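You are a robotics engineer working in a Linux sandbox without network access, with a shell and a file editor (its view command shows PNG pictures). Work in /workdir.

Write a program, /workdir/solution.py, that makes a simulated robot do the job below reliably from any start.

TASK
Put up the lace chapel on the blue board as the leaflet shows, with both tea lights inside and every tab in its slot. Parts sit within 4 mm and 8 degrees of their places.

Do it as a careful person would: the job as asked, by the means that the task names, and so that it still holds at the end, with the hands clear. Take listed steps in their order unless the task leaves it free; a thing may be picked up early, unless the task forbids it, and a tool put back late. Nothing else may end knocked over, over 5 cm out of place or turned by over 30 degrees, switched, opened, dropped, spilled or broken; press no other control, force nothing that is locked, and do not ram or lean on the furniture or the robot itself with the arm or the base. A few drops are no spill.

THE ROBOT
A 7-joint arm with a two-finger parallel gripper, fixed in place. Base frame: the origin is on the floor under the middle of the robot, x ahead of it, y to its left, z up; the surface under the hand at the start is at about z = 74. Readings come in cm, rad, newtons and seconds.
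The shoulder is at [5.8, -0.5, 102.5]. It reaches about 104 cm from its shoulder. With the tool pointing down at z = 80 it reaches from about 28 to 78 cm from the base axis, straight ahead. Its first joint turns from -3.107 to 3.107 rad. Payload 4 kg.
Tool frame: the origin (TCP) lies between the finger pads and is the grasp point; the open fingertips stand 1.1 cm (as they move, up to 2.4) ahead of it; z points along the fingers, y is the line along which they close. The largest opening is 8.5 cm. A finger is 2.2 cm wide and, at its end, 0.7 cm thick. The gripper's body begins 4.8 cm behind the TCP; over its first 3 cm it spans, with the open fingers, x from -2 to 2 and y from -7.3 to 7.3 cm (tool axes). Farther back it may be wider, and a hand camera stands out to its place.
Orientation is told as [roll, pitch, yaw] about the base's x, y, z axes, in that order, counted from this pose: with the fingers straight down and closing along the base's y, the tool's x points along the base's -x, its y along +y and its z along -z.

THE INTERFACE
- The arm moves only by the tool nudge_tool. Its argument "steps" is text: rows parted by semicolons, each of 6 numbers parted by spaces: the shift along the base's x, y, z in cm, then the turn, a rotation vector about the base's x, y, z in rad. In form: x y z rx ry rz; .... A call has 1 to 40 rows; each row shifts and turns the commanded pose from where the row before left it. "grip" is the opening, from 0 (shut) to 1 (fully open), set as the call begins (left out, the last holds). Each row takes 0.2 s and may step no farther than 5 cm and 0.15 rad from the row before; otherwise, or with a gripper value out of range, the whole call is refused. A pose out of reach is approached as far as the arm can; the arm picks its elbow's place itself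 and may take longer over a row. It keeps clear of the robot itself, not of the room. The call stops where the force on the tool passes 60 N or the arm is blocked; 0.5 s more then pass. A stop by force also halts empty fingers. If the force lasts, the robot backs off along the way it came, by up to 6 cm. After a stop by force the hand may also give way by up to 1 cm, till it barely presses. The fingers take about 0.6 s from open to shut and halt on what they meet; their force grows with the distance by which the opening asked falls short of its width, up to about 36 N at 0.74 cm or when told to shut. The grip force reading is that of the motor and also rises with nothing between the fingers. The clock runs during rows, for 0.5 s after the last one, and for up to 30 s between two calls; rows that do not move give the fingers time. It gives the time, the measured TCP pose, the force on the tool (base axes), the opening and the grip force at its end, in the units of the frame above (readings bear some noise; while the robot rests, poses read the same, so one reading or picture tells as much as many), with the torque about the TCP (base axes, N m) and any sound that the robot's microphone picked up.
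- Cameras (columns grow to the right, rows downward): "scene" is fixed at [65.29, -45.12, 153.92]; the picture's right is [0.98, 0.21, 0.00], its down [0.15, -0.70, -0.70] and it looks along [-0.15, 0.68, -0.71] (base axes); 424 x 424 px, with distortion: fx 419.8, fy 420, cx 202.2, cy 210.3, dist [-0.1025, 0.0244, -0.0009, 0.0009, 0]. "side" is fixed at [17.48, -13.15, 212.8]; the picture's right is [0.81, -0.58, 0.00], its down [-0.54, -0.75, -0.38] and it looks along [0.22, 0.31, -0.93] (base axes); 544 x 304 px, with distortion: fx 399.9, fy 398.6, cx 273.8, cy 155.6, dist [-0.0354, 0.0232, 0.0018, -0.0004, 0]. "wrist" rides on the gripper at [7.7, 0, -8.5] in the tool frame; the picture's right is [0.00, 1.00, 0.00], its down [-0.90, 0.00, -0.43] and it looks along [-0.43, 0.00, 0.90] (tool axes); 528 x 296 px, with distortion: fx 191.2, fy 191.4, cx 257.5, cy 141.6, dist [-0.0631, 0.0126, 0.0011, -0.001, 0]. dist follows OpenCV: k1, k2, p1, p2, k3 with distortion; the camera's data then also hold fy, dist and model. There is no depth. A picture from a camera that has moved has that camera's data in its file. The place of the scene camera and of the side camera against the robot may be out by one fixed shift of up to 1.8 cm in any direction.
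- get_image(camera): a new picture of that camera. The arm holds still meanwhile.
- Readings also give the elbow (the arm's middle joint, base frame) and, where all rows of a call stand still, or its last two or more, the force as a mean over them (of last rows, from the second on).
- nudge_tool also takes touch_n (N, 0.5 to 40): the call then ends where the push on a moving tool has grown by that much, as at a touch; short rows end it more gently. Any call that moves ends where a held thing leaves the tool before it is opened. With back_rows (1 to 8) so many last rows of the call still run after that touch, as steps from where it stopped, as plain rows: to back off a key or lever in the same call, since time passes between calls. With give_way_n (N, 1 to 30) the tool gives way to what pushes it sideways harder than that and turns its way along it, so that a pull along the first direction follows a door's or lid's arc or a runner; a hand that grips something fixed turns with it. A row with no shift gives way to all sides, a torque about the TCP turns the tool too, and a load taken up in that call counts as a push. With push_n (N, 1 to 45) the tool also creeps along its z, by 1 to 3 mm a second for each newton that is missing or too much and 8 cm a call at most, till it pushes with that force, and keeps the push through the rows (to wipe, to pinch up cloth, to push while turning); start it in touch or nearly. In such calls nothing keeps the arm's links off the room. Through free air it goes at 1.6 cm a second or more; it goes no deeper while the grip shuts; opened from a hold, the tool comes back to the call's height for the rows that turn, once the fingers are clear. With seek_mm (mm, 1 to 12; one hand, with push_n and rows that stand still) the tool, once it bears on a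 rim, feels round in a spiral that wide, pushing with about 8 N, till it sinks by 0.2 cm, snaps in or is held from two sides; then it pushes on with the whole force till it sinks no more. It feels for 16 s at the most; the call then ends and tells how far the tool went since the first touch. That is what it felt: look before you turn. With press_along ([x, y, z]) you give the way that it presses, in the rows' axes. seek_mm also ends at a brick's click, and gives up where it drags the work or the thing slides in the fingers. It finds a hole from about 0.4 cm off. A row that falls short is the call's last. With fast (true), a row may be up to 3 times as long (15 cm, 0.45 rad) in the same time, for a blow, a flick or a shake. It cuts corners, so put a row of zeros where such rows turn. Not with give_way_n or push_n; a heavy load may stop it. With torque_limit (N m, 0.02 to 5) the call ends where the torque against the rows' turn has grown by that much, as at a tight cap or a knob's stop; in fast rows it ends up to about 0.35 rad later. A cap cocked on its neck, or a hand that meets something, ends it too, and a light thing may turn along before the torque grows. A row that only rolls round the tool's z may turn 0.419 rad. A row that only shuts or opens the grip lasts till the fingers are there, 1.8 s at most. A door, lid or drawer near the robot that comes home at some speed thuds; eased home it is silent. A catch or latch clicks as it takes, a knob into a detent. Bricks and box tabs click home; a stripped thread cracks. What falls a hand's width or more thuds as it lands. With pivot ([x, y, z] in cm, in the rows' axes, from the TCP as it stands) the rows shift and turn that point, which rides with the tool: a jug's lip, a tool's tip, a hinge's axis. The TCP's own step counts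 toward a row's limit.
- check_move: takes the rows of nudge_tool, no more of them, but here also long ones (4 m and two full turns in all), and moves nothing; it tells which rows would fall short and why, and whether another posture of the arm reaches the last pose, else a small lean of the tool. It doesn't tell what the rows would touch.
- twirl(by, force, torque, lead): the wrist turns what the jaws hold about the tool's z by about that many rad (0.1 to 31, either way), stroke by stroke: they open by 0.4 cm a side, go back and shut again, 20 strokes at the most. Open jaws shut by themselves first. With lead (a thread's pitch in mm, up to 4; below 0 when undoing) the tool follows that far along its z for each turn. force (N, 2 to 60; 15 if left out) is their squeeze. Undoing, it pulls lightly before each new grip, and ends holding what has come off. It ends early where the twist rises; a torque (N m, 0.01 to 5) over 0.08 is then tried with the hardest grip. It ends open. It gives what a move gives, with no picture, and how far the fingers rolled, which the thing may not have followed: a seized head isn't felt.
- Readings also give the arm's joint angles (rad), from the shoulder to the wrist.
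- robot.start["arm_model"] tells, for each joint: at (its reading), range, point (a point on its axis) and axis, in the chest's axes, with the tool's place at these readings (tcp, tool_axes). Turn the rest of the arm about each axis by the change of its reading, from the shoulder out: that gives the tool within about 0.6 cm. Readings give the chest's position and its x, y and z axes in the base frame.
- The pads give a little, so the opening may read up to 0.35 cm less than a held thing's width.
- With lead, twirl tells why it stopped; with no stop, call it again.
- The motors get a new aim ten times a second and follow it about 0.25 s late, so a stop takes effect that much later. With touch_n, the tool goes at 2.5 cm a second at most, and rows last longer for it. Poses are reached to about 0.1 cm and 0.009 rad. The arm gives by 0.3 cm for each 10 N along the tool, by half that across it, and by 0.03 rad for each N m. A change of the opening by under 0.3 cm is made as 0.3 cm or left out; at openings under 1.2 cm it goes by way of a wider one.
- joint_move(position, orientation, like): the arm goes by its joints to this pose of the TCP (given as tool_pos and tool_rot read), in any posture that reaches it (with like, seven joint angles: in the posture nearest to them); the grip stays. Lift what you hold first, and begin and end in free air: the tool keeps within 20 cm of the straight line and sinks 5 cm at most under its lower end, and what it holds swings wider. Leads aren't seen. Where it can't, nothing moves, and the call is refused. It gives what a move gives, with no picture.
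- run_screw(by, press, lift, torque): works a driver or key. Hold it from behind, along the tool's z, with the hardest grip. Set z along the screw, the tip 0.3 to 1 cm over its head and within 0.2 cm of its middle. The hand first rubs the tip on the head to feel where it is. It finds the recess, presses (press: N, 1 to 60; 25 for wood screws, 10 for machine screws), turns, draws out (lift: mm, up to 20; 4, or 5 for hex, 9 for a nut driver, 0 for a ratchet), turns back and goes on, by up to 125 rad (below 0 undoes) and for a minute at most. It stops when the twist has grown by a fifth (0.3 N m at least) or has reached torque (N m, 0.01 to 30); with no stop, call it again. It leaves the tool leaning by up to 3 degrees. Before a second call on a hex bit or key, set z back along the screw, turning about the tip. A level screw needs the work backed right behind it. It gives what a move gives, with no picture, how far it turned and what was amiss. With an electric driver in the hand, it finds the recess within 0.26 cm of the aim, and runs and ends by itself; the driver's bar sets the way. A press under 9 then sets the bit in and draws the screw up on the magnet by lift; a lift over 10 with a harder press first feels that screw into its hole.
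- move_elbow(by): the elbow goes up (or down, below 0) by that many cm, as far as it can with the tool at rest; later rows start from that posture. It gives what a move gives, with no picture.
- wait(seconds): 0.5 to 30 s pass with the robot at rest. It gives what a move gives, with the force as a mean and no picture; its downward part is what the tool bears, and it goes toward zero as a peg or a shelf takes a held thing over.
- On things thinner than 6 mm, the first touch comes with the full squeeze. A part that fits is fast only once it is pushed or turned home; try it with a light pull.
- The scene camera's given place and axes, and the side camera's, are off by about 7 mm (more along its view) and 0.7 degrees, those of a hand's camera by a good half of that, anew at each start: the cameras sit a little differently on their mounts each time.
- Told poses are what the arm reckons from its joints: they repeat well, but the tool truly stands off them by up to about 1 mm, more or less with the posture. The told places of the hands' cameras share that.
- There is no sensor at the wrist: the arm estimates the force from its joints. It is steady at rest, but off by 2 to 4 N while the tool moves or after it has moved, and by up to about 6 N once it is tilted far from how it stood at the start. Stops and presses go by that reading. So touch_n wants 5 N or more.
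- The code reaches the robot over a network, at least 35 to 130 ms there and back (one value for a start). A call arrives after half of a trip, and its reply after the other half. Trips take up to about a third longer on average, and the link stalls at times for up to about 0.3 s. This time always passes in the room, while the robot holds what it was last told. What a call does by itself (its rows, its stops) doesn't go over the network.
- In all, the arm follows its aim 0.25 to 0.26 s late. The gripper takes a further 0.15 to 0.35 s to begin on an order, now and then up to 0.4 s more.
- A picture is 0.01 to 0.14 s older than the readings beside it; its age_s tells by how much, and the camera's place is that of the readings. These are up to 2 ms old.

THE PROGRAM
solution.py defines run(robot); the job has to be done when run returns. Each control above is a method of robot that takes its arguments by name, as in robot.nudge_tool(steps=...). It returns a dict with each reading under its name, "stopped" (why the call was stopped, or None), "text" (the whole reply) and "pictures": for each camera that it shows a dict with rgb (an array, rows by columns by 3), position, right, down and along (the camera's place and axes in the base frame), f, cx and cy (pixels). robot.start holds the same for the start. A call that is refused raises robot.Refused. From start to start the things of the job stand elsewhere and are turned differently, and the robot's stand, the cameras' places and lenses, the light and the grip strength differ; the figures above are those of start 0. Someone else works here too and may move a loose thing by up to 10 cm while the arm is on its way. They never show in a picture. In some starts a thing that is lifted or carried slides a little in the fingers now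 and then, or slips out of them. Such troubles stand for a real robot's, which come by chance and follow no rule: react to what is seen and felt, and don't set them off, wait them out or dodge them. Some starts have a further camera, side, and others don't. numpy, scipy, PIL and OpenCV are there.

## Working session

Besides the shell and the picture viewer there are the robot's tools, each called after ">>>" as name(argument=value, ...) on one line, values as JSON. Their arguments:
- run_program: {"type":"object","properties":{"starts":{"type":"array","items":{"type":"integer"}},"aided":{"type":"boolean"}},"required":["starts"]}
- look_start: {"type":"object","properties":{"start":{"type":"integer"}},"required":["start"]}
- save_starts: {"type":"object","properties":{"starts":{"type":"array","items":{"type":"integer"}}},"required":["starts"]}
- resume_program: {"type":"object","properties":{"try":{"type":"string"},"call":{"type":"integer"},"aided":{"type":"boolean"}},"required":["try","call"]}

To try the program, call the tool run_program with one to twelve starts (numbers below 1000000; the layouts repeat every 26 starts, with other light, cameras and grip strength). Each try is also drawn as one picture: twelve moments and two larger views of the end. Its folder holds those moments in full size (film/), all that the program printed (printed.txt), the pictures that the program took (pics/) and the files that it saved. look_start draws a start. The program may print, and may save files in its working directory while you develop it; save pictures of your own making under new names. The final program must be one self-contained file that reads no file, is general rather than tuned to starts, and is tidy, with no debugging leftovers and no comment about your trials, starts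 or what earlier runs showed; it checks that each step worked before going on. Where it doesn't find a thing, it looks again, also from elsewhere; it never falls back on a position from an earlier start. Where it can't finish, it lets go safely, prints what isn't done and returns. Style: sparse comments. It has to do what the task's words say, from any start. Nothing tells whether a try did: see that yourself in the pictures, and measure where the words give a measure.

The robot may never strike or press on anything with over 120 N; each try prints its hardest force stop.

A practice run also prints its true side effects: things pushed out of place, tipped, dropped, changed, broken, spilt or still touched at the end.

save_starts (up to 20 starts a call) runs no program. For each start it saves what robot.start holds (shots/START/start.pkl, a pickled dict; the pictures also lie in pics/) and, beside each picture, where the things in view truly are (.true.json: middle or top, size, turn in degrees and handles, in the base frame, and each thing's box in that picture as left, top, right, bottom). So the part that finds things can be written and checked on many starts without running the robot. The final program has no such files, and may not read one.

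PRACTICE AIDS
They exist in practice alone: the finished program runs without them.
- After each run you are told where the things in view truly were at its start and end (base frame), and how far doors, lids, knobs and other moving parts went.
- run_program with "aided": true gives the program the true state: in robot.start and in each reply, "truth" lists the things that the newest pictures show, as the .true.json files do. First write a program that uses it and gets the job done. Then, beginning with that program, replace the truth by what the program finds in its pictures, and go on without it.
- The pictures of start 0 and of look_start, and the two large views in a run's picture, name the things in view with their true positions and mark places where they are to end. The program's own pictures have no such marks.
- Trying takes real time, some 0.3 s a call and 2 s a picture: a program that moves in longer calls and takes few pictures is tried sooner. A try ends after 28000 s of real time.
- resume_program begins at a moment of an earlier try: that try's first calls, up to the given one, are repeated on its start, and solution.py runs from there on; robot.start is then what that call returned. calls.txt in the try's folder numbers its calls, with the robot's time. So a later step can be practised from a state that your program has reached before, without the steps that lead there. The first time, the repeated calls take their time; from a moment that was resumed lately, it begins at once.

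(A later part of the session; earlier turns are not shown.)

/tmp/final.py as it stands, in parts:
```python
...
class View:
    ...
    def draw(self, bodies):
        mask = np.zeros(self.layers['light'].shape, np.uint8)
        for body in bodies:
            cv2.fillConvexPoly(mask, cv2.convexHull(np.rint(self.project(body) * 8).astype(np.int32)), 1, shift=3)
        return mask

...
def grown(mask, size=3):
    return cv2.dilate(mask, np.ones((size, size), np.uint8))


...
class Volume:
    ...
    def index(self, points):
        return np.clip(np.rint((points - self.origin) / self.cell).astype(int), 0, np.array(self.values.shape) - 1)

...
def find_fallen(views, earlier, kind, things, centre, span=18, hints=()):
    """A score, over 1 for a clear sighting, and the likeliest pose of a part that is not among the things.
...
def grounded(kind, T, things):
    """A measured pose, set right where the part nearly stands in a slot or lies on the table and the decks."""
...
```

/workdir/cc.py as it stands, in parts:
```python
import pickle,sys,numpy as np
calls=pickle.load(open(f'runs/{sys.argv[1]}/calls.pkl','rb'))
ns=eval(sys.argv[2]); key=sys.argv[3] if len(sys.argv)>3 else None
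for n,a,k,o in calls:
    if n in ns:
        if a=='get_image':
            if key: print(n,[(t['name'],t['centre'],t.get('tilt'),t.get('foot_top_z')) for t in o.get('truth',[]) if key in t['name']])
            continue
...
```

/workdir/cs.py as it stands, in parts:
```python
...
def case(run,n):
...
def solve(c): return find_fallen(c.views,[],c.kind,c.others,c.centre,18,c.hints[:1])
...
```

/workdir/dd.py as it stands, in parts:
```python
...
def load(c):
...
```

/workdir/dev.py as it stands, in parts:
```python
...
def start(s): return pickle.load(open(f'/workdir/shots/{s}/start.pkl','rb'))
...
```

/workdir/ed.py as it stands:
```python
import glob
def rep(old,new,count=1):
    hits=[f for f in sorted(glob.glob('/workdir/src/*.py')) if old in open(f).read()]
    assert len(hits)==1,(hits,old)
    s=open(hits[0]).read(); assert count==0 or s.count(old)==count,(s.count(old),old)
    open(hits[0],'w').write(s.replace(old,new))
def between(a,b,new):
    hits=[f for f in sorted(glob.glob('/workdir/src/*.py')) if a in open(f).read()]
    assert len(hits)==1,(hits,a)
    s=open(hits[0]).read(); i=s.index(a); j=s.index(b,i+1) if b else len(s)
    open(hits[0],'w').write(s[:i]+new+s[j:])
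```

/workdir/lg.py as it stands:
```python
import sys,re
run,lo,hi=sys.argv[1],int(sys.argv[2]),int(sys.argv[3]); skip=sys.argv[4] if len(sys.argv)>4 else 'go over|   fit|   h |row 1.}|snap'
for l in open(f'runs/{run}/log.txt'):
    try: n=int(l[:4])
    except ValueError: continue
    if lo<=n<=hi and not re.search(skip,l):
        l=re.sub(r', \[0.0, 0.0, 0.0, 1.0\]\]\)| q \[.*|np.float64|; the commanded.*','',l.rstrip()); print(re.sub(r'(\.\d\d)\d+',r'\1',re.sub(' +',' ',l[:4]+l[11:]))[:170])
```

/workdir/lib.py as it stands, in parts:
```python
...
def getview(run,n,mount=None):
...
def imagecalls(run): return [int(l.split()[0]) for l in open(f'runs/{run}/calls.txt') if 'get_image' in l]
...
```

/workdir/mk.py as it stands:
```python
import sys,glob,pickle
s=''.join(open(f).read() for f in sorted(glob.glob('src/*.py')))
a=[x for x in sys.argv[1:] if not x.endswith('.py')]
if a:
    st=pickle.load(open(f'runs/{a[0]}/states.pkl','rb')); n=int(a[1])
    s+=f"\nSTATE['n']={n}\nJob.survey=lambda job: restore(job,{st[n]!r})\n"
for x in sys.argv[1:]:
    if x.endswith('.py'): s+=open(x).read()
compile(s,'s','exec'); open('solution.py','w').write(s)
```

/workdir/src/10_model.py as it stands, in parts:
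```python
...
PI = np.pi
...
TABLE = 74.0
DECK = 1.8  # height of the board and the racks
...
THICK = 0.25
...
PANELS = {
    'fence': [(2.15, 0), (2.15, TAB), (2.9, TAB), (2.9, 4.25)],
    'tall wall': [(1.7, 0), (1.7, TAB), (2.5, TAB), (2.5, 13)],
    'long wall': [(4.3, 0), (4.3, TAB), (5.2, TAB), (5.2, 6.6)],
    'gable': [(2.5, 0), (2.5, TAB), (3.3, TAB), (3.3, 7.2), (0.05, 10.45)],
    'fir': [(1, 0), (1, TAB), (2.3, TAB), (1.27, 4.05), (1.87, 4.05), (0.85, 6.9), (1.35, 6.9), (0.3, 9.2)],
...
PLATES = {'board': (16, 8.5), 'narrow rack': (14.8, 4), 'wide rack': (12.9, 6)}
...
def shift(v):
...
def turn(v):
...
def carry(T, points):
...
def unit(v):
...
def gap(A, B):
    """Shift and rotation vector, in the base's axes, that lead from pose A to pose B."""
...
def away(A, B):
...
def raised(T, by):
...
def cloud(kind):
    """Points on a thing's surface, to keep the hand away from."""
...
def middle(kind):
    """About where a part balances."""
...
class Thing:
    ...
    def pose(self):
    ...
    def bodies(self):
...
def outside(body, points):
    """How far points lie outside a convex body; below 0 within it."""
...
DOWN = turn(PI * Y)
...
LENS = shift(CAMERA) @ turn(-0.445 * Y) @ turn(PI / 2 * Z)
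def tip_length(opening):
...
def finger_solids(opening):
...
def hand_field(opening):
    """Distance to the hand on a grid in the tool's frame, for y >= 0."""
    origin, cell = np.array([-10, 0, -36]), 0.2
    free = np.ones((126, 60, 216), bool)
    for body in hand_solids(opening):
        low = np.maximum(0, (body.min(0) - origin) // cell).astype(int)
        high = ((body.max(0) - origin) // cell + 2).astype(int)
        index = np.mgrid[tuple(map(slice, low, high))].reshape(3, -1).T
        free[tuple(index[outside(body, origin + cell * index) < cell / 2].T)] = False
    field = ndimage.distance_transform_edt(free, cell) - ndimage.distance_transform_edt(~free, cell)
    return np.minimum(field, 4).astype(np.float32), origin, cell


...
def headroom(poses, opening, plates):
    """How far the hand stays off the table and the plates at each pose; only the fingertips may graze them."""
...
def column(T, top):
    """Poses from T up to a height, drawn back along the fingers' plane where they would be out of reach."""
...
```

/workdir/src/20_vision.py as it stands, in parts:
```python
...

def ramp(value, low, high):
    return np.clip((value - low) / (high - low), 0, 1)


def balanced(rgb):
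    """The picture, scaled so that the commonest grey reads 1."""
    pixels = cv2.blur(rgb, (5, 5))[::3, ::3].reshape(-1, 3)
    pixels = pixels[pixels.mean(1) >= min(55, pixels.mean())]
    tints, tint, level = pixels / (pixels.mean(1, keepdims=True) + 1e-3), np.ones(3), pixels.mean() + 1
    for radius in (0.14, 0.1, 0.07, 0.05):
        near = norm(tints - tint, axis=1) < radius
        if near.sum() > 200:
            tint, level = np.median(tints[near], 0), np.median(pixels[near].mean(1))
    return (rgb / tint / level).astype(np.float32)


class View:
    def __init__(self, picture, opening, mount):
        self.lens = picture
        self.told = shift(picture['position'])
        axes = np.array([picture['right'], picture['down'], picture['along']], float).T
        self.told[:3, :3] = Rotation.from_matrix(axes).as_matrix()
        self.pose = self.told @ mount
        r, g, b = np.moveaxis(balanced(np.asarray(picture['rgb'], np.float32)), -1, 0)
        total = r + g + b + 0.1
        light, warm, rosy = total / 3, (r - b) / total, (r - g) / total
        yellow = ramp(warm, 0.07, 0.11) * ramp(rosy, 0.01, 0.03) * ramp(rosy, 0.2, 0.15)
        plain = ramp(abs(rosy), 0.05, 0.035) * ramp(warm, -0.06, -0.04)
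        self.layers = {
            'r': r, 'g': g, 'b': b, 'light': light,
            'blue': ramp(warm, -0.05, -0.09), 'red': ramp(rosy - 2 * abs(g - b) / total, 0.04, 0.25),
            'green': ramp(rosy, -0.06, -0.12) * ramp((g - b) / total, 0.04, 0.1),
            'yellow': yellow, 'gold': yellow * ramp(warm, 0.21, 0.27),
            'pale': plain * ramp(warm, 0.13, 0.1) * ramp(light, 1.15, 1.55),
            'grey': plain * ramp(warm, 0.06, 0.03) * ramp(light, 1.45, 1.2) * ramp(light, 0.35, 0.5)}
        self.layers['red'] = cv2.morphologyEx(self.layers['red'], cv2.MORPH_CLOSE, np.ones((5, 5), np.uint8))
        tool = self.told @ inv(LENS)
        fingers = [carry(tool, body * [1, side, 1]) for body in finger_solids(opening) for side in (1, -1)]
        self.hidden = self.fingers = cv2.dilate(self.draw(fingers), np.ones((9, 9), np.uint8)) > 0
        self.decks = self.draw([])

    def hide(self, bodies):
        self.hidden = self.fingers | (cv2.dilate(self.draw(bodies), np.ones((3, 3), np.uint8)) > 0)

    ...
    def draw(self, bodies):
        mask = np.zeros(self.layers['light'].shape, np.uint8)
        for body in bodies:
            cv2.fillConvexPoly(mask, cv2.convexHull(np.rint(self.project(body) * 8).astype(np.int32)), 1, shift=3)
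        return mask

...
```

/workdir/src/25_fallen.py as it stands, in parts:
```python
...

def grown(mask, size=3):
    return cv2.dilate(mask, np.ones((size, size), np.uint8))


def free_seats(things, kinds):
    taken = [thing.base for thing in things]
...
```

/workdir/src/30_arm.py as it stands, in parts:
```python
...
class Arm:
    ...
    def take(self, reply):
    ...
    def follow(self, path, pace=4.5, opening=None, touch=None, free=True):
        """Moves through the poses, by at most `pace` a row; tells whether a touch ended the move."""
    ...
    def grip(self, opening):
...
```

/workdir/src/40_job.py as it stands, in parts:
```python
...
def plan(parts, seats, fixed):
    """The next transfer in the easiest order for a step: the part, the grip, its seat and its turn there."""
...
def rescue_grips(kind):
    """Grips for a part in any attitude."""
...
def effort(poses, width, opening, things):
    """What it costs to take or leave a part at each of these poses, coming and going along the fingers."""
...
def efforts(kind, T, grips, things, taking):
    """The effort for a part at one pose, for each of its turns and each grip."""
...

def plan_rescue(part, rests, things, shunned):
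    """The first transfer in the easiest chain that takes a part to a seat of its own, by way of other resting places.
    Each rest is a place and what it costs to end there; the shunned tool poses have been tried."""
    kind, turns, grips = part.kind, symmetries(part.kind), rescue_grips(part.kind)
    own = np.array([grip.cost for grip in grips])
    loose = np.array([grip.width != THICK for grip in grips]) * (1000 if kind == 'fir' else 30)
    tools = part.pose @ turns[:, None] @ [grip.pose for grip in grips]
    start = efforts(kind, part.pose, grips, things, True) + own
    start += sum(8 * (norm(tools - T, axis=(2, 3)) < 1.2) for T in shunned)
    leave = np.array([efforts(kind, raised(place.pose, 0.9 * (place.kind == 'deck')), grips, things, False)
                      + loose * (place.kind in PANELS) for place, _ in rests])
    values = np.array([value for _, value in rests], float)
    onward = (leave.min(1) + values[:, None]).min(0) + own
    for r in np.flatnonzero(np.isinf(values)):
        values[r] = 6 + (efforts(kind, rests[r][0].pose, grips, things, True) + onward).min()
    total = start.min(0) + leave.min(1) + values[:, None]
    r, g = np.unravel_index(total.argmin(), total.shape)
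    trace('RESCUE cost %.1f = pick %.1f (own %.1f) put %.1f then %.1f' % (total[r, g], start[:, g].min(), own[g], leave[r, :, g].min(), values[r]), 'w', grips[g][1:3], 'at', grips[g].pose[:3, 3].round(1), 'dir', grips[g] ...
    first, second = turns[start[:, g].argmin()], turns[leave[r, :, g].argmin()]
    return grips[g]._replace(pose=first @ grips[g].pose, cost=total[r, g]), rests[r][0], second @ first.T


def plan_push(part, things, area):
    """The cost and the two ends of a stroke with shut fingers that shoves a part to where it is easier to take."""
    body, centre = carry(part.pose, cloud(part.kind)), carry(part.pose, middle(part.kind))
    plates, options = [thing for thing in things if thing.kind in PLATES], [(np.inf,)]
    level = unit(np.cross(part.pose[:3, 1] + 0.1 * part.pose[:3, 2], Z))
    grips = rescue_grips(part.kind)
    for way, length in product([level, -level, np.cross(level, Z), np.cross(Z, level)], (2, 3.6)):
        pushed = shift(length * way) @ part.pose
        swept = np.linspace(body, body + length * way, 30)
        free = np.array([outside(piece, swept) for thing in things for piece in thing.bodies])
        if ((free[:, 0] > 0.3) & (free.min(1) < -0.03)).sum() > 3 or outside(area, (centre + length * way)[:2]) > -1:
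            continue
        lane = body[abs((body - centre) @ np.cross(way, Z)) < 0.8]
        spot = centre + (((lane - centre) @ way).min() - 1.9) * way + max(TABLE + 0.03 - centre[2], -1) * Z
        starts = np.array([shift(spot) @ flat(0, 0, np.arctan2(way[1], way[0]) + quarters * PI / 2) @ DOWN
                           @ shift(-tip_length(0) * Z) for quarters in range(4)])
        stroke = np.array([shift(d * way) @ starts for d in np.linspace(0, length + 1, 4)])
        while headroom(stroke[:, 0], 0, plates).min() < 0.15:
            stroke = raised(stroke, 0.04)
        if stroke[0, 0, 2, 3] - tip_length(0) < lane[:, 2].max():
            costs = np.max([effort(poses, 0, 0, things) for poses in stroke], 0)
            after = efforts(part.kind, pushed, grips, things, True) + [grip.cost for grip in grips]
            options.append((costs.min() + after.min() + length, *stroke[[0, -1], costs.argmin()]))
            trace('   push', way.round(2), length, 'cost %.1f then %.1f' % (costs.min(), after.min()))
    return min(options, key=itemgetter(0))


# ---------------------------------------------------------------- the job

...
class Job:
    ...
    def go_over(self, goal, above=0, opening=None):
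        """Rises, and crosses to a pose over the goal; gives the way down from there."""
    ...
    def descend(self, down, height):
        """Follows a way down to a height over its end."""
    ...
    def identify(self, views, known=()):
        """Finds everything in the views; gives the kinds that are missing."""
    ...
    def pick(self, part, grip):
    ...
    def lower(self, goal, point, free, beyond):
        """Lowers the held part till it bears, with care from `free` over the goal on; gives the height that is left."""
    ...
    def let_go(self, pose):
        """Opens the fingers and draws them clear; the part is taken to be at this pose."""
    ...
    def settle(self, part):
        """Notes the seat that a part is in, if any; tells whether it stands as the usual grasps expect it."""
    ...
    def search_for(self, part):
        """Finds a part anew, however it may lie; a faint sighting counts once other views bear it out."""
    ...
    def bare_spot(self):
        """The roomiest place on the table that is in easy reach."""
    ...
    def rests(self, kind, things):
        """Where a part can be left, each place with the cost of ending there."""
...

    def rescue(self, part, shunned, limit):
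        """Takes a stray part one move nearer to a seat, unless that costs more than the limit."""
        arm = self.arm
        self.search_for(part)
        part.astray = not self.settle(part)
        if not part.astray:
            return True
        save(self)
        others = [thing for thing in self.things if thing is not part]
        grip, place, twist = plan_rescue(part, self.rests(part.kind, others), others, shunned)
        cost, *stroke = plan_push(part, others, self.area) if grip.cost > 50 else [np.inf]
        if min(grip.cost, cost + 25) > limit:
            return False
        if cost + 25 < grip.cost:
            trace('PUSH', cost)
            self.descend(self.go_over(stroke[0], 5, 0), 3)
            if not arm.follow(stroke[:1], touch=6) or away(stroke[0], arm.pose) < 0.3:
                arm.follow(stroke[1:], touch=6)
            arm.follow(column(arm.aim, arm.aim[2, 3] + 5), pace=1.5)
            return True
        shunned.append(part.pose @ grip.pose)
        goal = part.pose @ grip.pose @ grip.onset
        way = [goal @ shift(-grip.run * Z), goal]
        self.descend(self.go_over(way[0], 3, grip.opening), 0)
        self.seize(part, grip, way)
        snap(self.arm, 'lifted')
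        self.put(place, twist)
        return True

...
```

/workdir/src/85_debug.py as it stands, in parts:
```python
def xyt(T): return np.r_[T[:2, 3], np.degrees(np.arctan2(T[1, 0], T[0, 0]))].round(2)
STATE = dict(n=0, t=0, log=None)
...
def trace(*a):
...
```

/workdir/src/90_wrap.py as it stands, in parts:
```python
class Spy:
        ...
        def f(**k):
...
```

```bash
cd /workdir && cat > e5.py <<'E'
from ed import *
between('def balanced(rgb):','    for radius in (0.14','''def balanced(rgb, fingers):
    """The picture, scaled so that the commonest grey reads 1; the black fingers tell its tint roughly."""
    smooth = cv2.blur(rgb, (5, 5))
    black = smooth[fingers & (smooth.mean(-1) < 50)].sum(0) + 1
    pixels = smooth[::3, ::3].reshape(-1, 3)
    pixels = pixels[pixels.mean(1) >= min(55, pixels.mean())]
    tints, level = pixels / (pixels.mean(1, keepdims=True) + 1e-3), pixels.mean() + 1
    tint = 1 + 0.65 * (black / black.mean() - FINGER_TINT)
''')
rep('''def ramp(value, low, high):''','''FINGER_TINT = (1.04, 1, 0.96)


def ramp(value, low, high):''')
rep('''        tool = self.told @ inv(LENS)
        fingers = [carry(tool, body * [1, side, 1]) for body in finger_solids(opening) for side in (1, -1)]
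        self.hidden = self.fingers = cv2.dilate(self.draw(fingers), np.ones((9, 9), np.uint8)) > 0
        self.decks = self.draw([])
''','')
rep('''        r, g, b = np.moveaxis(balanced(np.asarray(picture['rgb'], np.float32)), -1, 0)
''','''        tool = self.told @ inv(LENS)
        fingers = [carry(tool, body * [1, side, 1]) for body in finger_solids(opening) for side in (1, -1)]
        self.hidden = self.fingers = grown(self.draw(fingers), 9) > 0
        self.decks = self.draw([])
        r, g, b = np.moveaxis(balanced(np.asarray(picture['rgb'], np.float32), self.fingers), -1, 0)
''')
rep("(cv2.dilate(self.draw(bodies), np.ones((3, 3), np.uint8)) > 0)","(grown(self.draw(bodies)) > 0)")
rep("np.zeros(self.layers['light'].shape, np.uint8)","np.zeros(np.shape(self.lens['rgb'])[:2], np.uint8)")
rep('''def grown(mask, size=3):
    return cv2.dilate(mask, np.ones((size, size), np.uint8))


''','')
rep('''def balanced(rgb, fingers):''','''def grown(mask, size=3):
    return cv2.dilate(mask, np.ones((size, size), np.uint8))


def balanced(rgb, fingers):''')
E
python3 e5.py; cat > sur.py <<'E'
from lib import *
import resource,tracemalloc
STATE['echo']=1
run=sys.argv[1]; j=Job.__new__(Job); j.board=None
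views=[getview(run,n,np.eye(4)) for n in imagecalls(run)[:7]]
print('rss',resource.getrusage(0).ru_maxrss//1024)
print(j.identify(views)); print('rss',resource.getrusage(0).ru_maxrss//1024)
E
python3 sur.py 024_start126; cat > mem.py <<'E'
from cs import *
import resource,tracemalloc
def m(tag,f):
    tracemalloc.start(); t=time.time(); r=f(); print(tag,'kept/peak MB',[x>>20 for x in tracemalloc.get_traced_memory()],'rss',resource.getrusage(0).ru_maxrss//1024,'%.1fs'%(time.time()-t)); tracemalloc.stop(); return r
m('base',lambda:0)
c=m('case',lambda:case('024_start131',588)); print({k:str(v.dtype) for k,v in c.views[0].layers.items() if v.dtype!=np.float32})
s,T=m('find',lambda:solve(c)); print(s,T[:3,3]); c.part.local=shift([0,0,0])@T@turn(PI/2*X); j=c.job
r=m('rests',lambda:j.rests(c.kind,c.others))
m('rescue',lambda:plan_rescue(c.part,r,c.others,[]))
m('push',lambda:plan_push(c.part,c.others,j.area))
m('wide',lambda:find_fallen(c.views,[],c.kind,c.others,c.centre,50))
parts=[t for t in c.others if t.kind=='fence']; seats=[s for s in j.board.seats if s.kind=='fence']
m('plan',lambda:plan(parts,seats,[t for t in c.others if t not in parts]))
E
python3 mem.py
```

```text
rss 155
board [(0.91, [47.67, -15.33, 99.69]), (0.68, [48.0, -17.67, 99.12])]
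narrow rack [(0.88, [45.33, 8.67, 1.15]), (0.67, [49.0, 8.67, 0.0])]
wide rack [(0.86, [47.67, -43.33, -2.29]), (0.71, [48.67, -43.33, 177.04])]
roof [(0.79, [54.33, 21.67, 94.54]), (0.54, [54.33, 20.33, 91.67])]
spire [(0.83, [42.0, 22.17, 72.77]), (0.49, [40.17, 22.83, 72.77])]
tea light [(0.91, [37.17, -57.83, 2.29]), (0.88, [57.67, -56.0, -1.15])]
[('leaflet', [66.67, -12.33, -84.41]), ('leaflet', [62.0, 58.67, -88.99]), ('board', [47.94, -15.5, 99.94]), ('narrow rack', [45.59, 8.66, -0.92]), ('wide rack', [47.58, -43.79, -1.93]), ('roof', [54.46, 21.82, 94.01]), ('spire', [42.14, 22.48, 74.26]), ('tea light', [37.12, -57.83, 2.29]), ('tea light', [57.77, -56.01, -1.15])]
[]
rss 186
base kept/peak MB [0, 0] rss 92 0.0s
case kept/peak MB [58, 62] rss 164 0.3s
{}
find kept/peak MB [7, 252] rss 431 17.9s
1.7845946218146653 [ 38.913 -30.214  74.793]
rests kept/peak MB [12, 135] rss 431 3.1s
rescue kept/peak MB [31, 184] rss 431 9.9s
push kept/peak MB [0, 6] rss 431 0.4s
wide kept/peak MB [7, 243] rss 481 17.9s
plan kept/peak MB [0, 108] rss 481 1.3s
```

```bash
cd /workdir && cat > e5.py <<'E'
from ed import *
rep("free[tuple(index[outside(body, origin + cell * index) < cell / 2].T)] = False","within = piecemeal(lambda points: outside(body, points), origin + cell * index, 5000) < cell / 2\n        free[tuple(index[within].T)] = False")
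rep("return np.minimum(field, 4).astype(np.float32), origin, cell","return np.minimum(field, 4).astype(np.float16), origin, cell")
E
python3 e5.py; python3 mem.py; cat > prof.py <<'E'
from cs import *
import cProfile,pstats
c=case('024_start131',588); cProfile.run('solve(c)','/tmp/p'); pstats.Stats('/tmp/p').sort_stats('cumtime').print_stats('solution_src',14)
E
python3 prof.py | grep solution_src | cut -c1-120
```

```text
base kept/peak MB [0, 0] rss 92 0.0s
case kept/peak MB [58, 62] rss 164 0.3s
{}
find kept/peak MB [7, 70] rss 234 17.1s
1.7845946218146653 [ 38.913 -30.214  74.793]
rests kept/peak MB [6, 94] rss 316 2.8s
rescue kept/peak MB [15, 104] rss 332 9.1s
push kept/peak MB [0, 6] rss 332 0.4s
wide kept/peak MB [7, 83] rss 332 16.0s
plan kept/peak MB [0, 9] rss 332 1.2s
   List reduced from 309 to 62 due to restriction <'solution_src'>
        1    0.002    0.002   10.065   10.065 solution_src:835(find_fallen)
        2    0.000    0.000    7.074    3.537 solution_src:853(best)
       18    0.001    0.000    4.140    0.230 solution_src:843(fitted)
       18    0.029    0.002    4.004    0.222 solution_src:625(refine)
      456    0.002    0.000    3.182    0.007 solution_src:855(<lambda>)
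    12768    0.027    0.000    2.774    0.000 solution_src:455(read)
      720    0.003    0.000    2.516    0.003 solution_src:603(find_marks)
      720    0.047    0.000    2.513    0.003 solution_src:727(rim_marks)
      515    0.596    0.001    2.013    0.004 solution_src:743(overlap)
    24016    1.421    0.000    1.918    0.000 solution_src:439(project)
        3    0.277    0.092    1.443    0.481 solution_src:793(guesses)
     3168    0.015    0.000    1.410    0.000 solution_src:634(misfit)
     2880    0.193    0.000    1.355    0.000 solution_src:545(profiles)
    25344    0.140    0.000    1.351    0.000 solution_src:539(misfit)
```

```bash
cd /workdir && cat sv.py pr.py; rm -f v/a.png; python3 sv.py "[(129,783),(129,825),(133,827),(133,850),(127,830),(132,731),(135,825),(135,868)]" 50 r
```

```text
from cs import *
ims=[]; half=int(sys.argv[2]) if len(sys.argv)>2 else 65; k=110/half; mode=sys.argv[3] if len(sys.argv)>3 else 'oe'
for run,n in eval(sys.argv[1]):
    c=case(run if isinstance(run,str) else f'*_start{run}',n); s,T=solve(c); print(c.n,c.kind,'%.2f'%s,T[:3,3],T[:3,2],[(t['centre'],t['tilt'],t['foot_top_z']) for t in truths(c)] if c.kind in PANELS else '')
    V=c.views[-8:]; V=V[::2]+V[1:4:2]; p=carry(T,cloud(c.kind).mean(0))
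    if 'o' in mode: ims+=[over(v,c.kind,T,half,k) for v in V]
    if 'r' in mode: ims+=[crop(v,p,half,k) for v in V]
    if 'e' in mode: ims+=[crop(v,p,half,k,ev(v)) for v in V]
sheet(ims,6,'v/a.png',1,['']*len(ims))
from cs import *
for run,n in eval(sys.argv[1]):
    c=case(run if isinstance(run,str) else f'*_start{run}',n); s,T=solve(c); U=grounded(c.kind,T,c.others); c.part.local=U; j=c.job
    z=lambda T:(lambda q:np.round([q.min(),q.max()],2))(carry(T,hull(c.kind))[:,2])
    print(run,n,c.kind,'%.2f'%s,z(T),'->',z(U),[(t['centre'][2],t['tilt']) for t in truths(c)],carry(U,[0,0,HEIGHT[c.kind]/2])[2].round(2),'%.0f'%np.degrees(np.arccos(U[2,2].clip(-1,1))),end=' ')
    if j.settle(c.part): print('settled'); continue
    t0=time.time(); R=j.rests(c.kind,c.others); STATE['echo']=1; g,pl,tw=plan_rescue(c.part,R,c.others,[]); STATE['echo']=0
    if g.cost>50: print('   push %.0f'%plan_push(c.part,c.others,j.area)[0])
783 fir 1.82 [54.028 11.047 75.763] [-0.659  0.657  0.366] [([51.1, 14.1, 77.5], 69, [75.7, 79.2])]
825 fir 1.80 [55.223 10.24  75.812] [-0.718  0.696  0.011] [([51.9, 13.4, 75.9], 90, [75.8, 76.0])]
827 fir 1.24 [59.935 12.109 75.293] [-0.446  0.739  0.505] [([57.8, 15.5, 77.7], 60, [73.4, 82.0])]
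850 fir 1.69 [60.989 12.109 73.978] [-0.337  0.84   0.426] [([59.4, 15.9, 75.9], 66, [73.9, 78.0])]
830 fir 1.56 [51.88  28.544 73.88 ] [-0.239  0.218  0.946] [([50.9, 29.6, 78.3], 19, [74.0, 82.7])]
731 fir 1.45 [60.714 -3.13  75.804] [-0.068  0.142  0.987] [([60.4, -2.5, 80.3], 9, [75.8, 84.9])]
825 fir 1.12 [61.917  2.56  75.775] [0.026 0.072 0.997] [([62.0, 3.0, 80.4], 4, [75.8, 84.9])]
868 fir 1.56 [63.299  2.475 75.894] [ 0.454  0.891 -0.003] [([57.3, 19.0, 79.2], 0, [74.6, 83.8]), ([65.4, 6.6, 75.9], 90, [75.8, 76.0])]
```

View /workdir/v/a.png

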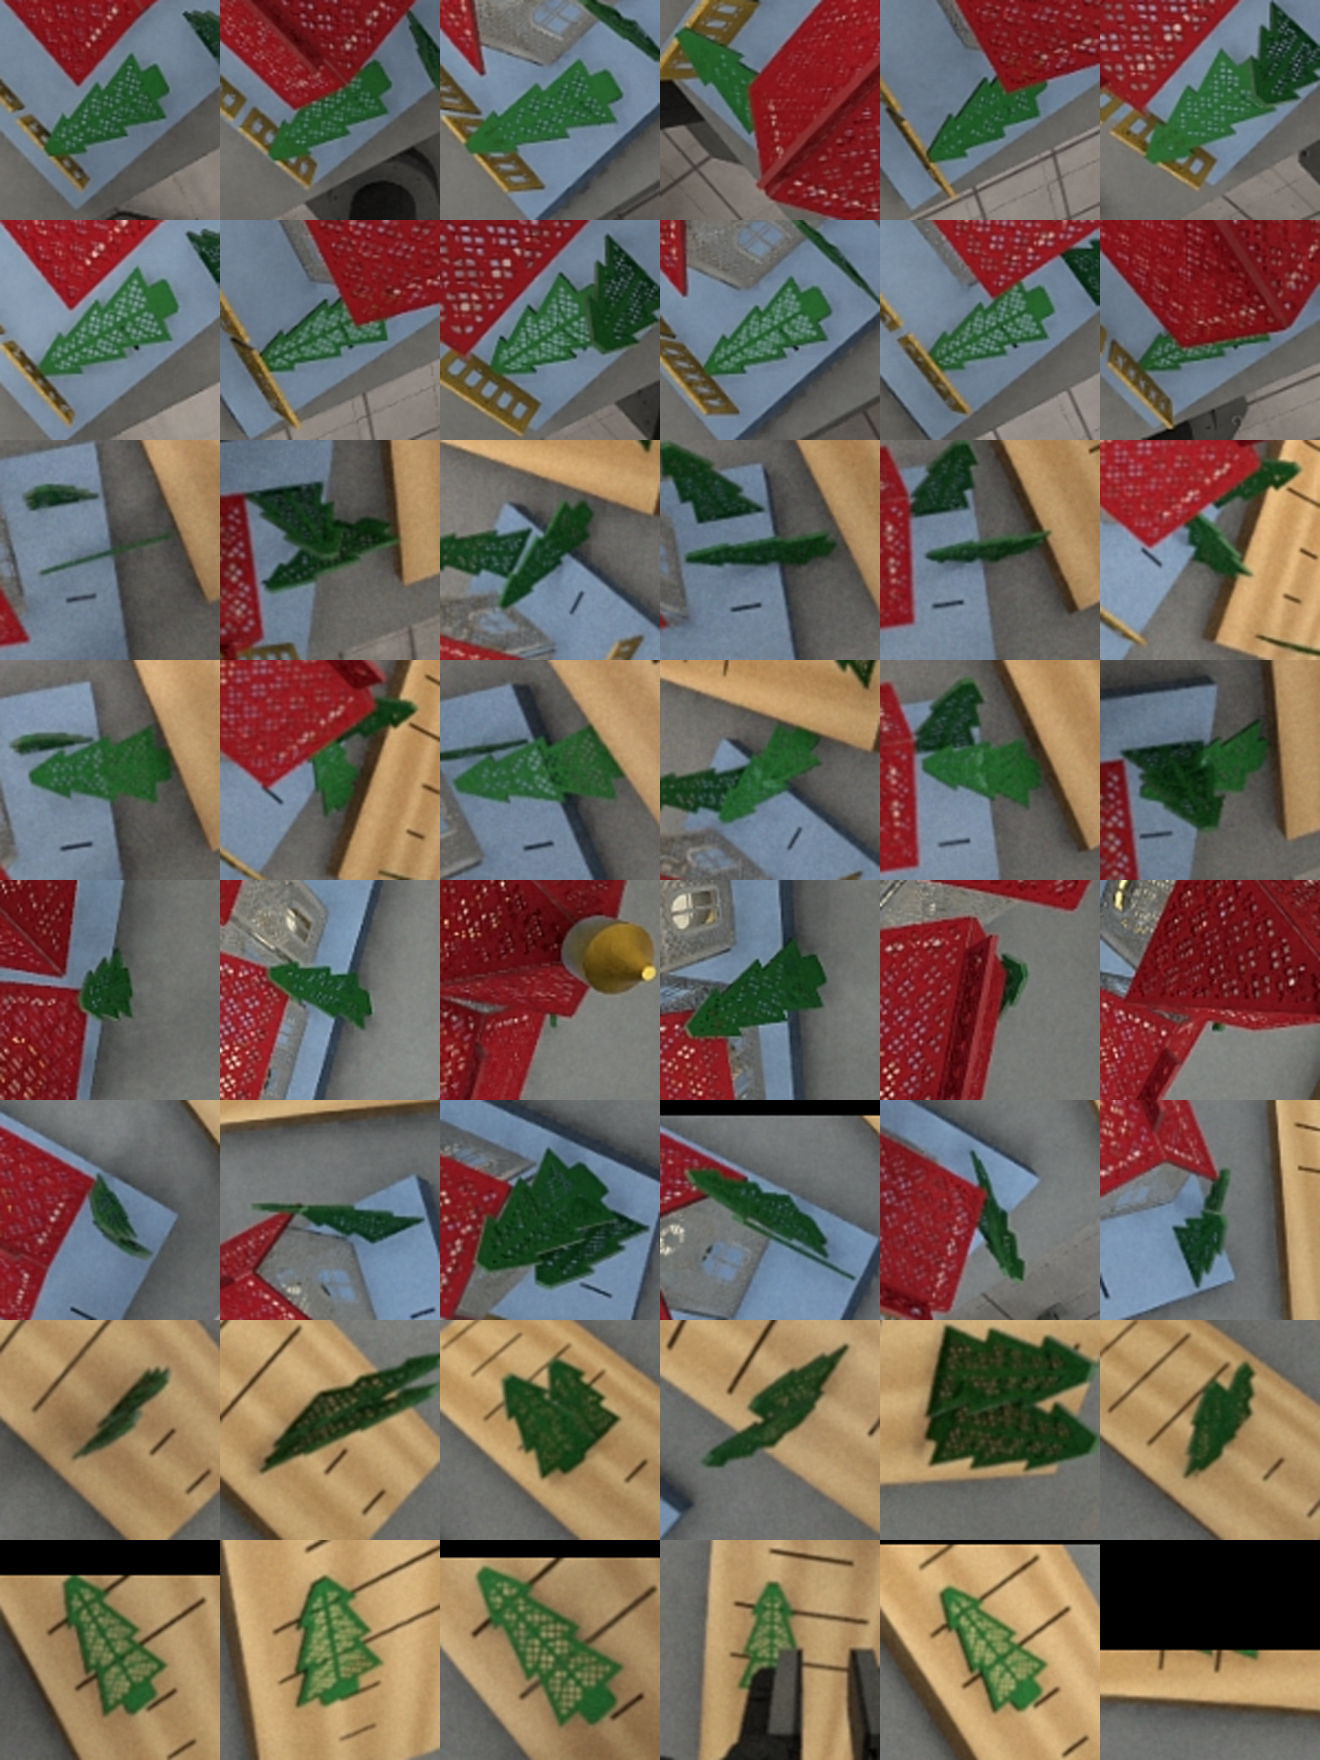

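```bash
cd /workdir && cat > bm.py <<'E'
import pickle,sys,glob,numpy as np
for f in sorted(glob.glob('runs/'+sys.argv[1]+'/calls.pkl')):
    last=None; out=[]
    for n,a,k,o in pickle.load(open(f,'rb')):
        for t in o.get('truth',[]) if a=='get_image' else []:
            if 'board' in t['name']:
                p=np.r_[t['centre'][:2],t['yaw']/4]
                if last is not None and abs(p-last[1]).max()>0.35: out.append((last[0],n,((p-last[1])*[1,1,4]).round(1).tolist()))
                last=n,p
    if out: print(f[5:17],out)
E
python3 bm.py '024*'; python3 lg.py 024_start132 731 775 | cut -c1-160; python3 cc.py 024_start132 'range(734,745)'
```

```text
024_start127 [(894, 903, [-1.2, 1.9, 4.0]), (970, 972, [-0.2, 0.5, 2.0])]
024_start132 [(662, 664, [-0.5, 0.5, 3.0]), (731, 740, [-1.0, 1.1, -5.0])]
024_start133 [(911, 923, [-1.8, -0.5, -6.0])]
 731 sight board n 419 support 174.0 share 1.00 [ 60.75 11.03 -120.11] moved [-0.05 -0.15 -0.68]
 731 sight wide rack n 665 support 316.0 share 0.99 [74.19 -8.9 40.55] moved [0.03 0.05 0. ]
 731 FOUND 1.47 ('fir', [[-0.86, 0.49, -0.08, 60.8], [-0.50, -0.85, 0.13, -3.08], [-0.00, 0.15, 0.98, 75.79]
 731 RESCUE cost 13.2 = pick 12.7 (own 10.2) put 0.5 then 0.0 w (0.25, 2.5) at [-0.9 0. 10.4] dir [ 0.43 0. -0.9 ] to fir board
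 737 jam 0.33 [ 2.1 -2.1 -1.3]
 738 gripped 0.25 [-0.06 -0.02 0.02 0.00 0.00 0.00] [ 0.3 0.5 -0.8]
 742 sight board n 7 support 3.0 share 0.22 [ 60.74 11.04 -120.19] moved [-0. -0.01 -0.07]
 742 others [([61.36, 11.07, -123.0], [18.0, 7.0, 0.62]), ([59.82, 12.16, -125.42], [27.0, 9.0, 0.83]), ([62.92, 9.93, -125.78], [13.0, 0.0, 0.14]), ([61.58, 1.
 742 MOVED board [-1.88 1.8 0. 0. -0. -0.09]
 744 sight board n 32 support 15.0 share 1.00 [ 59.77 12.13 -125.44] moved [ 0.05 -0.02 -0.02]
 746 sight board n 20 support 6.0 share 1.00 [ 59.78 12.14 -125.47] moved [-0.01 -0. -0.02]
 752 TRY fir 0 0 left 1.05
 754 sight board n 21 support 6.0 share 1.00 [ 59.78 12.14 -125.45] moved [0.01 0. 0.02]
 764 SLID -0.06
 770 TRY fir 0 0 left 1.20
734 nudge 3 [-0.01 -0.01 -3.  ] {} [59.69, -5.95, 89.78] [1.2, -0.8, -0.3] 2.48 0.1  
735 nudge 1 [-0.01  0.    0.  ] {} [59.68, -5.92, 89.79] [1.1, -0.9, -0.2] 2.48 0.1  
736 nudge 2 [ 0.39  2.87 -4.07] {'touch_n': 8} [60.04, -3.1, 85.73] [0.8, -0.9, -0.8] 2.48 0.1  
737 nudge 3 [0. 0. 0.] {'grip': 0.0} [60.02, -3.14, 85.74] [2.1, -2.1, -1.3] 0.33 16.7  
738 nudge 8 [ 2.77 -3.67  1.1 ] {} [62.74, -6.78, 86.85] [0.3, 0.5, -0.8] 0.25 16.4  
739 nudge 5 [0.  0.  2.5] {} [62.82, -6.73, 89.37] [0.3, 1.0, -1.0] 0.25 16.6  
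741 nudge 34 [-8.78  7.19 14.68] {} [54.06, 0.47, 103.97] [-0.4, -0.4, -2.1] 0.25 16.3  
743 nudge 3 [-1.89  1.79 -3.99] {} [52.1, 2.33, 99.95] [-0.5, -0.1, -1.4] 0.25 16.6  
```

```bash
cd /workdir && cat > e5.py <<'E'
from ed import *
between('def plan_push(part, things, area):','# ---------------------------------------------------------------- the job','''def lies_flat(part):
    return part.kind in PANELS and abs(part.pose[2, 1]) > 0.85


def touches(part, way, plates):
    """Poses from which the shut fingers can move a part: on its face if it lies flat, else behind it."""
    body, centre = carry(part.pose, cloud(part.kind)), carry(part.pose, middle(part.kind))
    tip, heading = shift(-tip_length(0) * Z), np.arctan2(way[1], way[0])
    if lies_flat(part):
        return [shift(centre + THICK / 2 * Z) @ turn(yaw * Z) @ DOWN @ turn(lean * Y) @ shift(1.1 * np.sign(lean) * X) @ tip
                for yaw in np.arange(12) * PI / 6 for lean in (0, 0.3, -0.3, 0.6, -0.6)]
    lane = body[abs((body - centre) @ np.cross(way, Z)) < 0.8]
    spot = centre + (((lane - centre) @ way).min() - 1.9) * way + max(TABLE + 0.03 - centre[2], -1) * Z
    poses = np.array([shift(spot) @ turn((heading + quarters * PI / 2) * Z) @ DOWN @ tip for quarters in range(4)])
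    while headroom(np.array([shift(d * way) @ poses[0] for d in range(6)]), 0, plates).min() < 0.15:
        poses = raised(poses, 0.04)
    return [T for T in poses if T[2, 3] - tip_length(0) < lane[:, 2].max()]


def plan_slide(part, things, area, shunned):
    """The cost and the poses of a stroke with shut fingers that slides a part to where it is easier to take."""
    body, centre = carry(part.pose, cloud(part.kind)), carry(part.pose, middle(part.kind))
    plates, options = [thing for thing in things if thing.kind in PLATES], [(np.inf,)]
    level = unit(np.cross(part.pose[:3, 1] + 0.1 * part.pose[:3, 2], Z))
    grips = rescue_grips(part.kind)
    choices = (range(8), (2, 4, 7), (0, 0.7, -0.7)) if lies_flat(part) else (range(0, 8, 2), (2, 3.6), [0])
    for eighths, length, spin in product(*choices):
        way = carry(turn(eighths * PI / 4 * Z), level)
        moves = [shift(centre + s * length * way) @ turn(s * spin * Z) @ shift(-centre) for s in np.linspace(0, 1, 31)]
        swept = np.array([carry(move, body) for move in moves])
        free = np.array([outside(piece, swept) for thing in things for piece in thing.bodies])
        ends, starts = np.array([centre, centre + (length + 0.5) * way])[:, :2], touches(part, way, plates)
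        if not starts or ((free[:, 0] > 0.3) & (free.min(1) < -0.03)).sum() > 3 or outside(area, ends[1]) > -0.5:
            continue
        stroke = [shift(i / 3 * (not lies_flat(part)) * way) @ move @ starts for i, move in enumerate(moves[::10])]
        costs = np.max([effort(poses, 0, 0, things) for poses in stroke], 0) + shunning(stroke[-1], shunned)
        after = efforts(part.kind, moves[-1] @ part.pose, grips, things, True) + [grip.cost for grip in grips]
        brink = any(outside(plate.bodies[0][4:, :2], ends).prod() < 0 for plate in plates)
        options.append((costs.min() + after.min() + length + 4 * abs(spin) + 12 * brink,
                        *np.array(stroke)[:, costs.argmin()]))
        trace('   slide', way.round(2), length, spin, brink, 'cost %.1f then %.1f' % (costs.min(), after.min()))
    return min(options, key=itemgetter(0))


''')
rep('''def plan_rescue(part, rests, things, shunned):''','''def shunning(poses, tried):
    return sum(8 * (norm(poses - T, axis=(-2, -1)) < 1.2) for T in tried)


def plan_rescue(part, rests, things, shunned):''')
rep('''    start = efforts(kind, part.pose, grips, things, True) + own
    start += sum(8 * (norm(tools - T, axis=(2, 3)) < 1.2) for T in shunned)
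''','''    start = efforts(kind, part.pose, grips, things, True) + own + shunning(tools, shunned)
''')
between("        cost, *stroke = plan_push(","        shunned.append(part.pose @ grip.pose)",'''        cost, *stroke = plan_slide(part, others, self.area, shunned) if grip.cost > 50 else [np.inf]
        if min(grip.cost, cost + 25) > limit:
            return False
        if cost + 25 < grip.cost:
            trace('PUSH', cost, lies_flat(part), gap(stroke[0], stroke[-1]).round(2), stroke[0][:3, 2].round(2))
            shunned.append(stroke[-1])
            self.slide(part, stroke)
            return True
''')
rep('''    def rescue(self, part, shunned, limit):''','''    def slide(self, part, stroke):
        arm = self.arm
        self.descend(self.go_over(stroke[0], 5, 0), 3)
        if lies_flat(part):
            height = self.lower(stroke[0], tip_length(0) * Z, 0.8, 0.5)
            if height < 1:
                arm.follow([raised(T, height - 0.15) for T in stroke], pace=0.5, touch=12, free=False)
        elif not arm.follow(stroke[:1], touch=6) or away(stroke[0], arm.pose) < 0.3:
            arm.follow(stroke[1:], touch=6)
        trace('slid', gap(stroke[-1], arm.pose).round(2), arm.force)
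        arm.follow(column(arm.aim, arm.aim[2, 3] + 5), pace=1.5)

    def rescue(self, part, shunned, limit):''')
E
python3 e5.py; cat > pr.py <<'E'
from cs import *
for run,n in eval(sys.argv[1]):
    c=case(run if isinstance(run,str) else f'*_start{run}',n); s,T=solve(c); U=grounded(c.kind,T,c.others); c.part.local=U; j=c.job
    print(run,n,c.kind,'%.2f'%s,'%.0f'%np.degrees(np.arccos(U[2,2].clip(-1,1))),'at',carry(inv(j.board.pose)@U,middle(c.kind)).round(1),end=' ')
    if j.settle(c.part): print('settled'); continue
    t0=time.time(); R=j.rests(c.kind,c.others); STATE['echo']=1; g,pl,tw=plan_rescue(c.part,R,c.others,[]); STATE['echo']=len(sys.argv)>2
    if g.cost>50:
        t0=time.time(); k,*st=plan_slide(c.part,c.others,j.area,[]); STATE['echo']=0
        print('   slide %.0f %.0fs'%(k,time.time()-t0),lies_flat(c.part),st and (gap(inv(j.board.pose)@st[0],inv(j.board.pose)@st[-1]).round(1),st[0][:3,2]))
        if st:
            c.part.local=st[-1]@inv(st[0])@U; STATE['echo']=1; plan_rescue(c.part,R,c.others,[])
    STATE['echo']=0
E
python3 pr.py "[(129,783),(129,825),(133,827),(133,850),(133,938),(127,830),(132,1020),(135,888),(121,535),(115,891)]"
```

```text
129 783 fir 1.82 72 at [12.5 -1.6  3.2] RESCUE cost 64.1 = pick 64.1 (own 9.1) put 0.1 then 0.0 w (0.25, 2.5) at [-0.   0.  10.5] dir [ 0.  0. -1.] to fir board
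   slide 16 6s True (array([ 2. , -0.3,  0. , -0. , -0. ,  0.7]), array([-0., -0., -1.]))
RESCUE cost 10.7 = pick 10.1 (own 7.3) put 0.7 then 0.0 w (0.25, 2.5) at [-0.6  0.   9.8] dir [ 0.43  0.   -0.9 ] to fir board
129 825 fir 1.80 90 at [12.5 -1.   1.9] RESCUE cost 118.5 = pick 98.2 (own 15.3) put 1.3 then 18.9 w (2, 3.4) at [ 0.  -2.3 -0.7] dir [0.   0.71 0.71] to deck narrow rack
   slide 21 7s True (array([ 0.8, -1.7,  0. ,  0. ,  0. , -0.7]), array([ 0.565, -0.   , -0.825]))
RESCUE cost 30.9 = pick 12.3 (own 11.7) put 0.5 then 18.1 w (2, 3.4) at [ 0.   2.3 -0. ] dir [ 0.   -0.99 -0.16] to deck wide rack
133 827 fir 1.24 60 at [16.2  2.2  3.3] RESCUE cost 42.6 = pick 21.6 (own 7.2) put 17.0 then 4.0 w (0.25, 1.3) at [1.6 0.  8.9] dir [-0.84  0.   -0.54] to fir wide rack
133 850 fir 1.69 65 at [16.5  3.7  1.7] RESCUE cost 128.8 = pick 128.3 (own 10.2) put 0.5 then 0.0 w (0.25, 2.5) at [-0.9  0.  10.4] dir [ 0.43  0.   -0.9 ] to fir board
   slide 28 2s True (array([ 0.2, -7. ,  0. ,  0. ,  0. ,  0. ]), array([-0., -0., -1.]))
RESCUE cost 20.7 = pick 20.1 (own 10.2) put 0.5 then 0.0 w (0.25, 2.5) at [-0.9  0.  10.4] dir [ 0.43  0.   -0.9 ] to fir board
133 938 fir 1.80 72 at [17.2  4.3  1.4] RESCUE cost 1000.9 = pick 1000.7 (own 0.7) put 0.3 then 0.0 w (0.25, 1.3) at [-0.3  0.   7.6] dir [ 0.26  0.   -0.97] to fir board
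   slide 1003 2s True (array([ 1.2, -1.6,  0. ,  0. ,  0. ,  0. ]), array([-0.256,  0.148, -0.955]))
RESCUE cost 1000.9 = pick 1000.7 (own 0.7) put 0.3 then 0.0 w (0.25, 1.3) at [-0.3  0.   7.6] dir [ 0.26  0.   -0.97] to fir board
127 830 fir 1.56 19 at [-2.5  8.7  3.7] RESCUE cost 65.4 = pick 64.3 (own 10.2) put 1.1 then 0.0 w (0.25, 2.5) at [-0.9  0.  10.4] dir [ 0.43  0.   -0.9 ] to fir board
   slide 169 3s False (array([-1.8,  4.2,  0. ,  0. ,  0. ,  0. ]), array([-0.,  0., -1.]))
RESCUE cost 4.9 = pick 2.8 (own 1.3) put 2.0 then 0.0 w (0.25, 1.3) at [-1.3  0.   7.6] dir [ 0.26  0.   -0.97] to fir board
132 1020 fir 1.76 95 at [6.5 9.9 1.1] RESCUE cost 92.8 = pick 73.3 (own 15.3) put 1.3 then 18.3 w (2, 3.4) at [ 0.  -2.3 -0.7] dir [0.   0.71 0.71] to deck narrow rack
   slide 16 9s True (array([2. , 0.4, 0. , 0. , 0. , 0. ]), array([-0.256,  0.148, -0.955]))
RESCUE cost 32.3 = pick 12.8 (own 10.4) put 1.3 then 18.3 w (2, 3.4) at [ 0.  -2.1 -0.7] dir [0.   0.71 0.71] to deck narrow rack
135 888 fir 1.54 0 at [13.3 -0.5  4.6] settled
121 535 fence 1.85 90 at [-5.7 -4.1  1.9] RESCUE cost 95.4 = pick 75.0 (own 14.6) put 1.3 then 19.1 w (4.3, 5.699999999999999) at [ 0.  -2.1 -0.6] dir [0.   0.71 0.71] to deck narrow rack
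   slide 18 21s True (array([-2.9, -2.7,  0. ,  0. ,  0. ,  0. ]), array([ 0.565,  0.   , -0.825]))
RESCUE cost 32.7 = pick 12.9 (own 12.4) put 0.7 then 19.1 w (4.3, 5.699999999999999) at [ 0.  -2.2  0.1] dir [0.   0.89 0.45] to deck narrow rack
115 891 gable 1.60 101 at [ 11.9 -18.6   1.2] RESCUE cost 34.4 = pick 14.8 (own 13.3) put 1.3 then 18.3 w (5, 6.4) at [-0.   2.1  0.1] dir [ 0.   -0.89  0.45] to deck board
```

```bash
cd /workdir && cat > e5.py <<'E'
from ed import *
rep("costs.min() + after.min() + length + 4 * abs(spin) + 12 * brink,","costs.min() + min(after.min() + length, 80 - length) + 4 * abs(spin) + 12 * brink,")
E
python3 e5.py; cat > x/drag.py <<'E'

def _build(job):
    rng=np.random.default_rng(int(abs(job.board.pose[0,3])*1e6))
    for kind,spot in (('fir',(12,0)),('fence',(-8,-3)),('tall wall',None)):
        try:
            parts=[t for t in job.things if t.kind==kind]; seats=[s for s in job.board.seats if s.kind==kind]
            part,grip,seat,tw=plan(parts,seats,[t for t in job.things if t not in parts]); job.pick(part,grip)
            p=carry(job.board.pose,[*spot,DECK+2]) if spot else job.bare_spot()[:3,3]+2*Z
            T=job.arm.aim@turn(0.3*X); T=shift(p-(T@job.hold)[:3,3])@T
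            job.descend(job.go_over(T,5),0); job.let_go(T@job.hold)
            job.search_for(part); others=[t for t in job.things if t is not part]
            for i in range(3):
                old=part.pose; c=carry(old,middle(kind)); a=rng.uniform(0,2*PI); way=np.array([np.cos(a),np.sin(a),0]); spin=rng.choice([0,.7,-.7]); L=rng.choice([2,4])
                if not lies_flat(part): break
                moves=[shift(c+s*L*way)@turn(s*spin*Z)@shift(-c) for s in np.linspace(0,1,4)]
                st=np.array(touches(part,way,[]))[[0,1,3][i]::5]; stroke=np.array([m@st for m in moves]); k=np.max([effort(q,0,0,others) for q in stroke],0)
                if k.min()>30: continue
                job.slide(part,list(stroke[:,k.argmin()])); b0=job.board.pose; job.search_for(part)
                trace('DRAG',kind,'z %.1f slope %.0f'%(c[2]-74,np.degrees(np.arccos(min(1,abs(old[2,1]))))),'lean',[0,.3,.6][i],'want',(L*way)[:2].round(1),spin,'got',(carry(part.pose,middle(kind))-c).round(1),gap(old,part.pose)[3:].round(2),'board',xyt(inv(b0)@job.board.pose))
        except Trouble as t: trace('DRAG trouble',t)
Job.build=_build
E
python3 mk.py x/drag.py; python3 - <<'E'
import pickle,glob,cv2,numpy as np
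R=[]
for d in glob.glob('shots/3??'):
    im=pickle.load(open(d+'/start.pkl','rb'))['pictures']['wrist']['rgb'].astype(np.float32); g=im.mean(-1); m=cv2.blur(g,(7,7))
    noise=np.median(abs(g-cv2.blur(g,(3,3)))[(m>70)&(m<150)]); a=abs(cv2.Laplacian(cv2.GaussianBlur(g,(0,0),.6),-1)); b=abs(cv2.Laplacian(cv2.GaussianBlur(g,(0,0),2),-1))
    k=im[250:,150:380][m[250:,150:380]<50].mean(0)
    R.append((int(d[6:]),noise,np.percentile(a,99.5)/np.percentile(b,99.5),np.median(g[g>55]),(k[0]-k[2])/k.mean()))
R=np.array(R)
for i,n in enumerate(['noise','sharp','level','warm']):
    o=R[np.argsort(R[:,i+1])]; print(n,[(int(r[0]),round(float(r[i+1]),2)) for r in o[[0,1,2,50,-3,-2,-1]]])
E
```

```text
noise [(330, 0.52), (350, 0.52), (316, 0.52), (343, 0.93), (357, 1.63), (366, 1.67), (303, 1.74)]
sharp [(347, 2.96), (330, 2.96), (389, 3.02), (306, 5.13), (371, 7.46), (348, 8.0), (300, 8.1)]
level [(300, 87.0), (392, 90.67), (323, 91.67), (356, 121.33), (353, 146.67), (375, 147.0), (333, 155.33)]
warm [(324, -0.08), (353, -0.08), (347, -0.05), (395, 0.1), (356, 0.26), (326, 0.3), (344, 0.37)]
```

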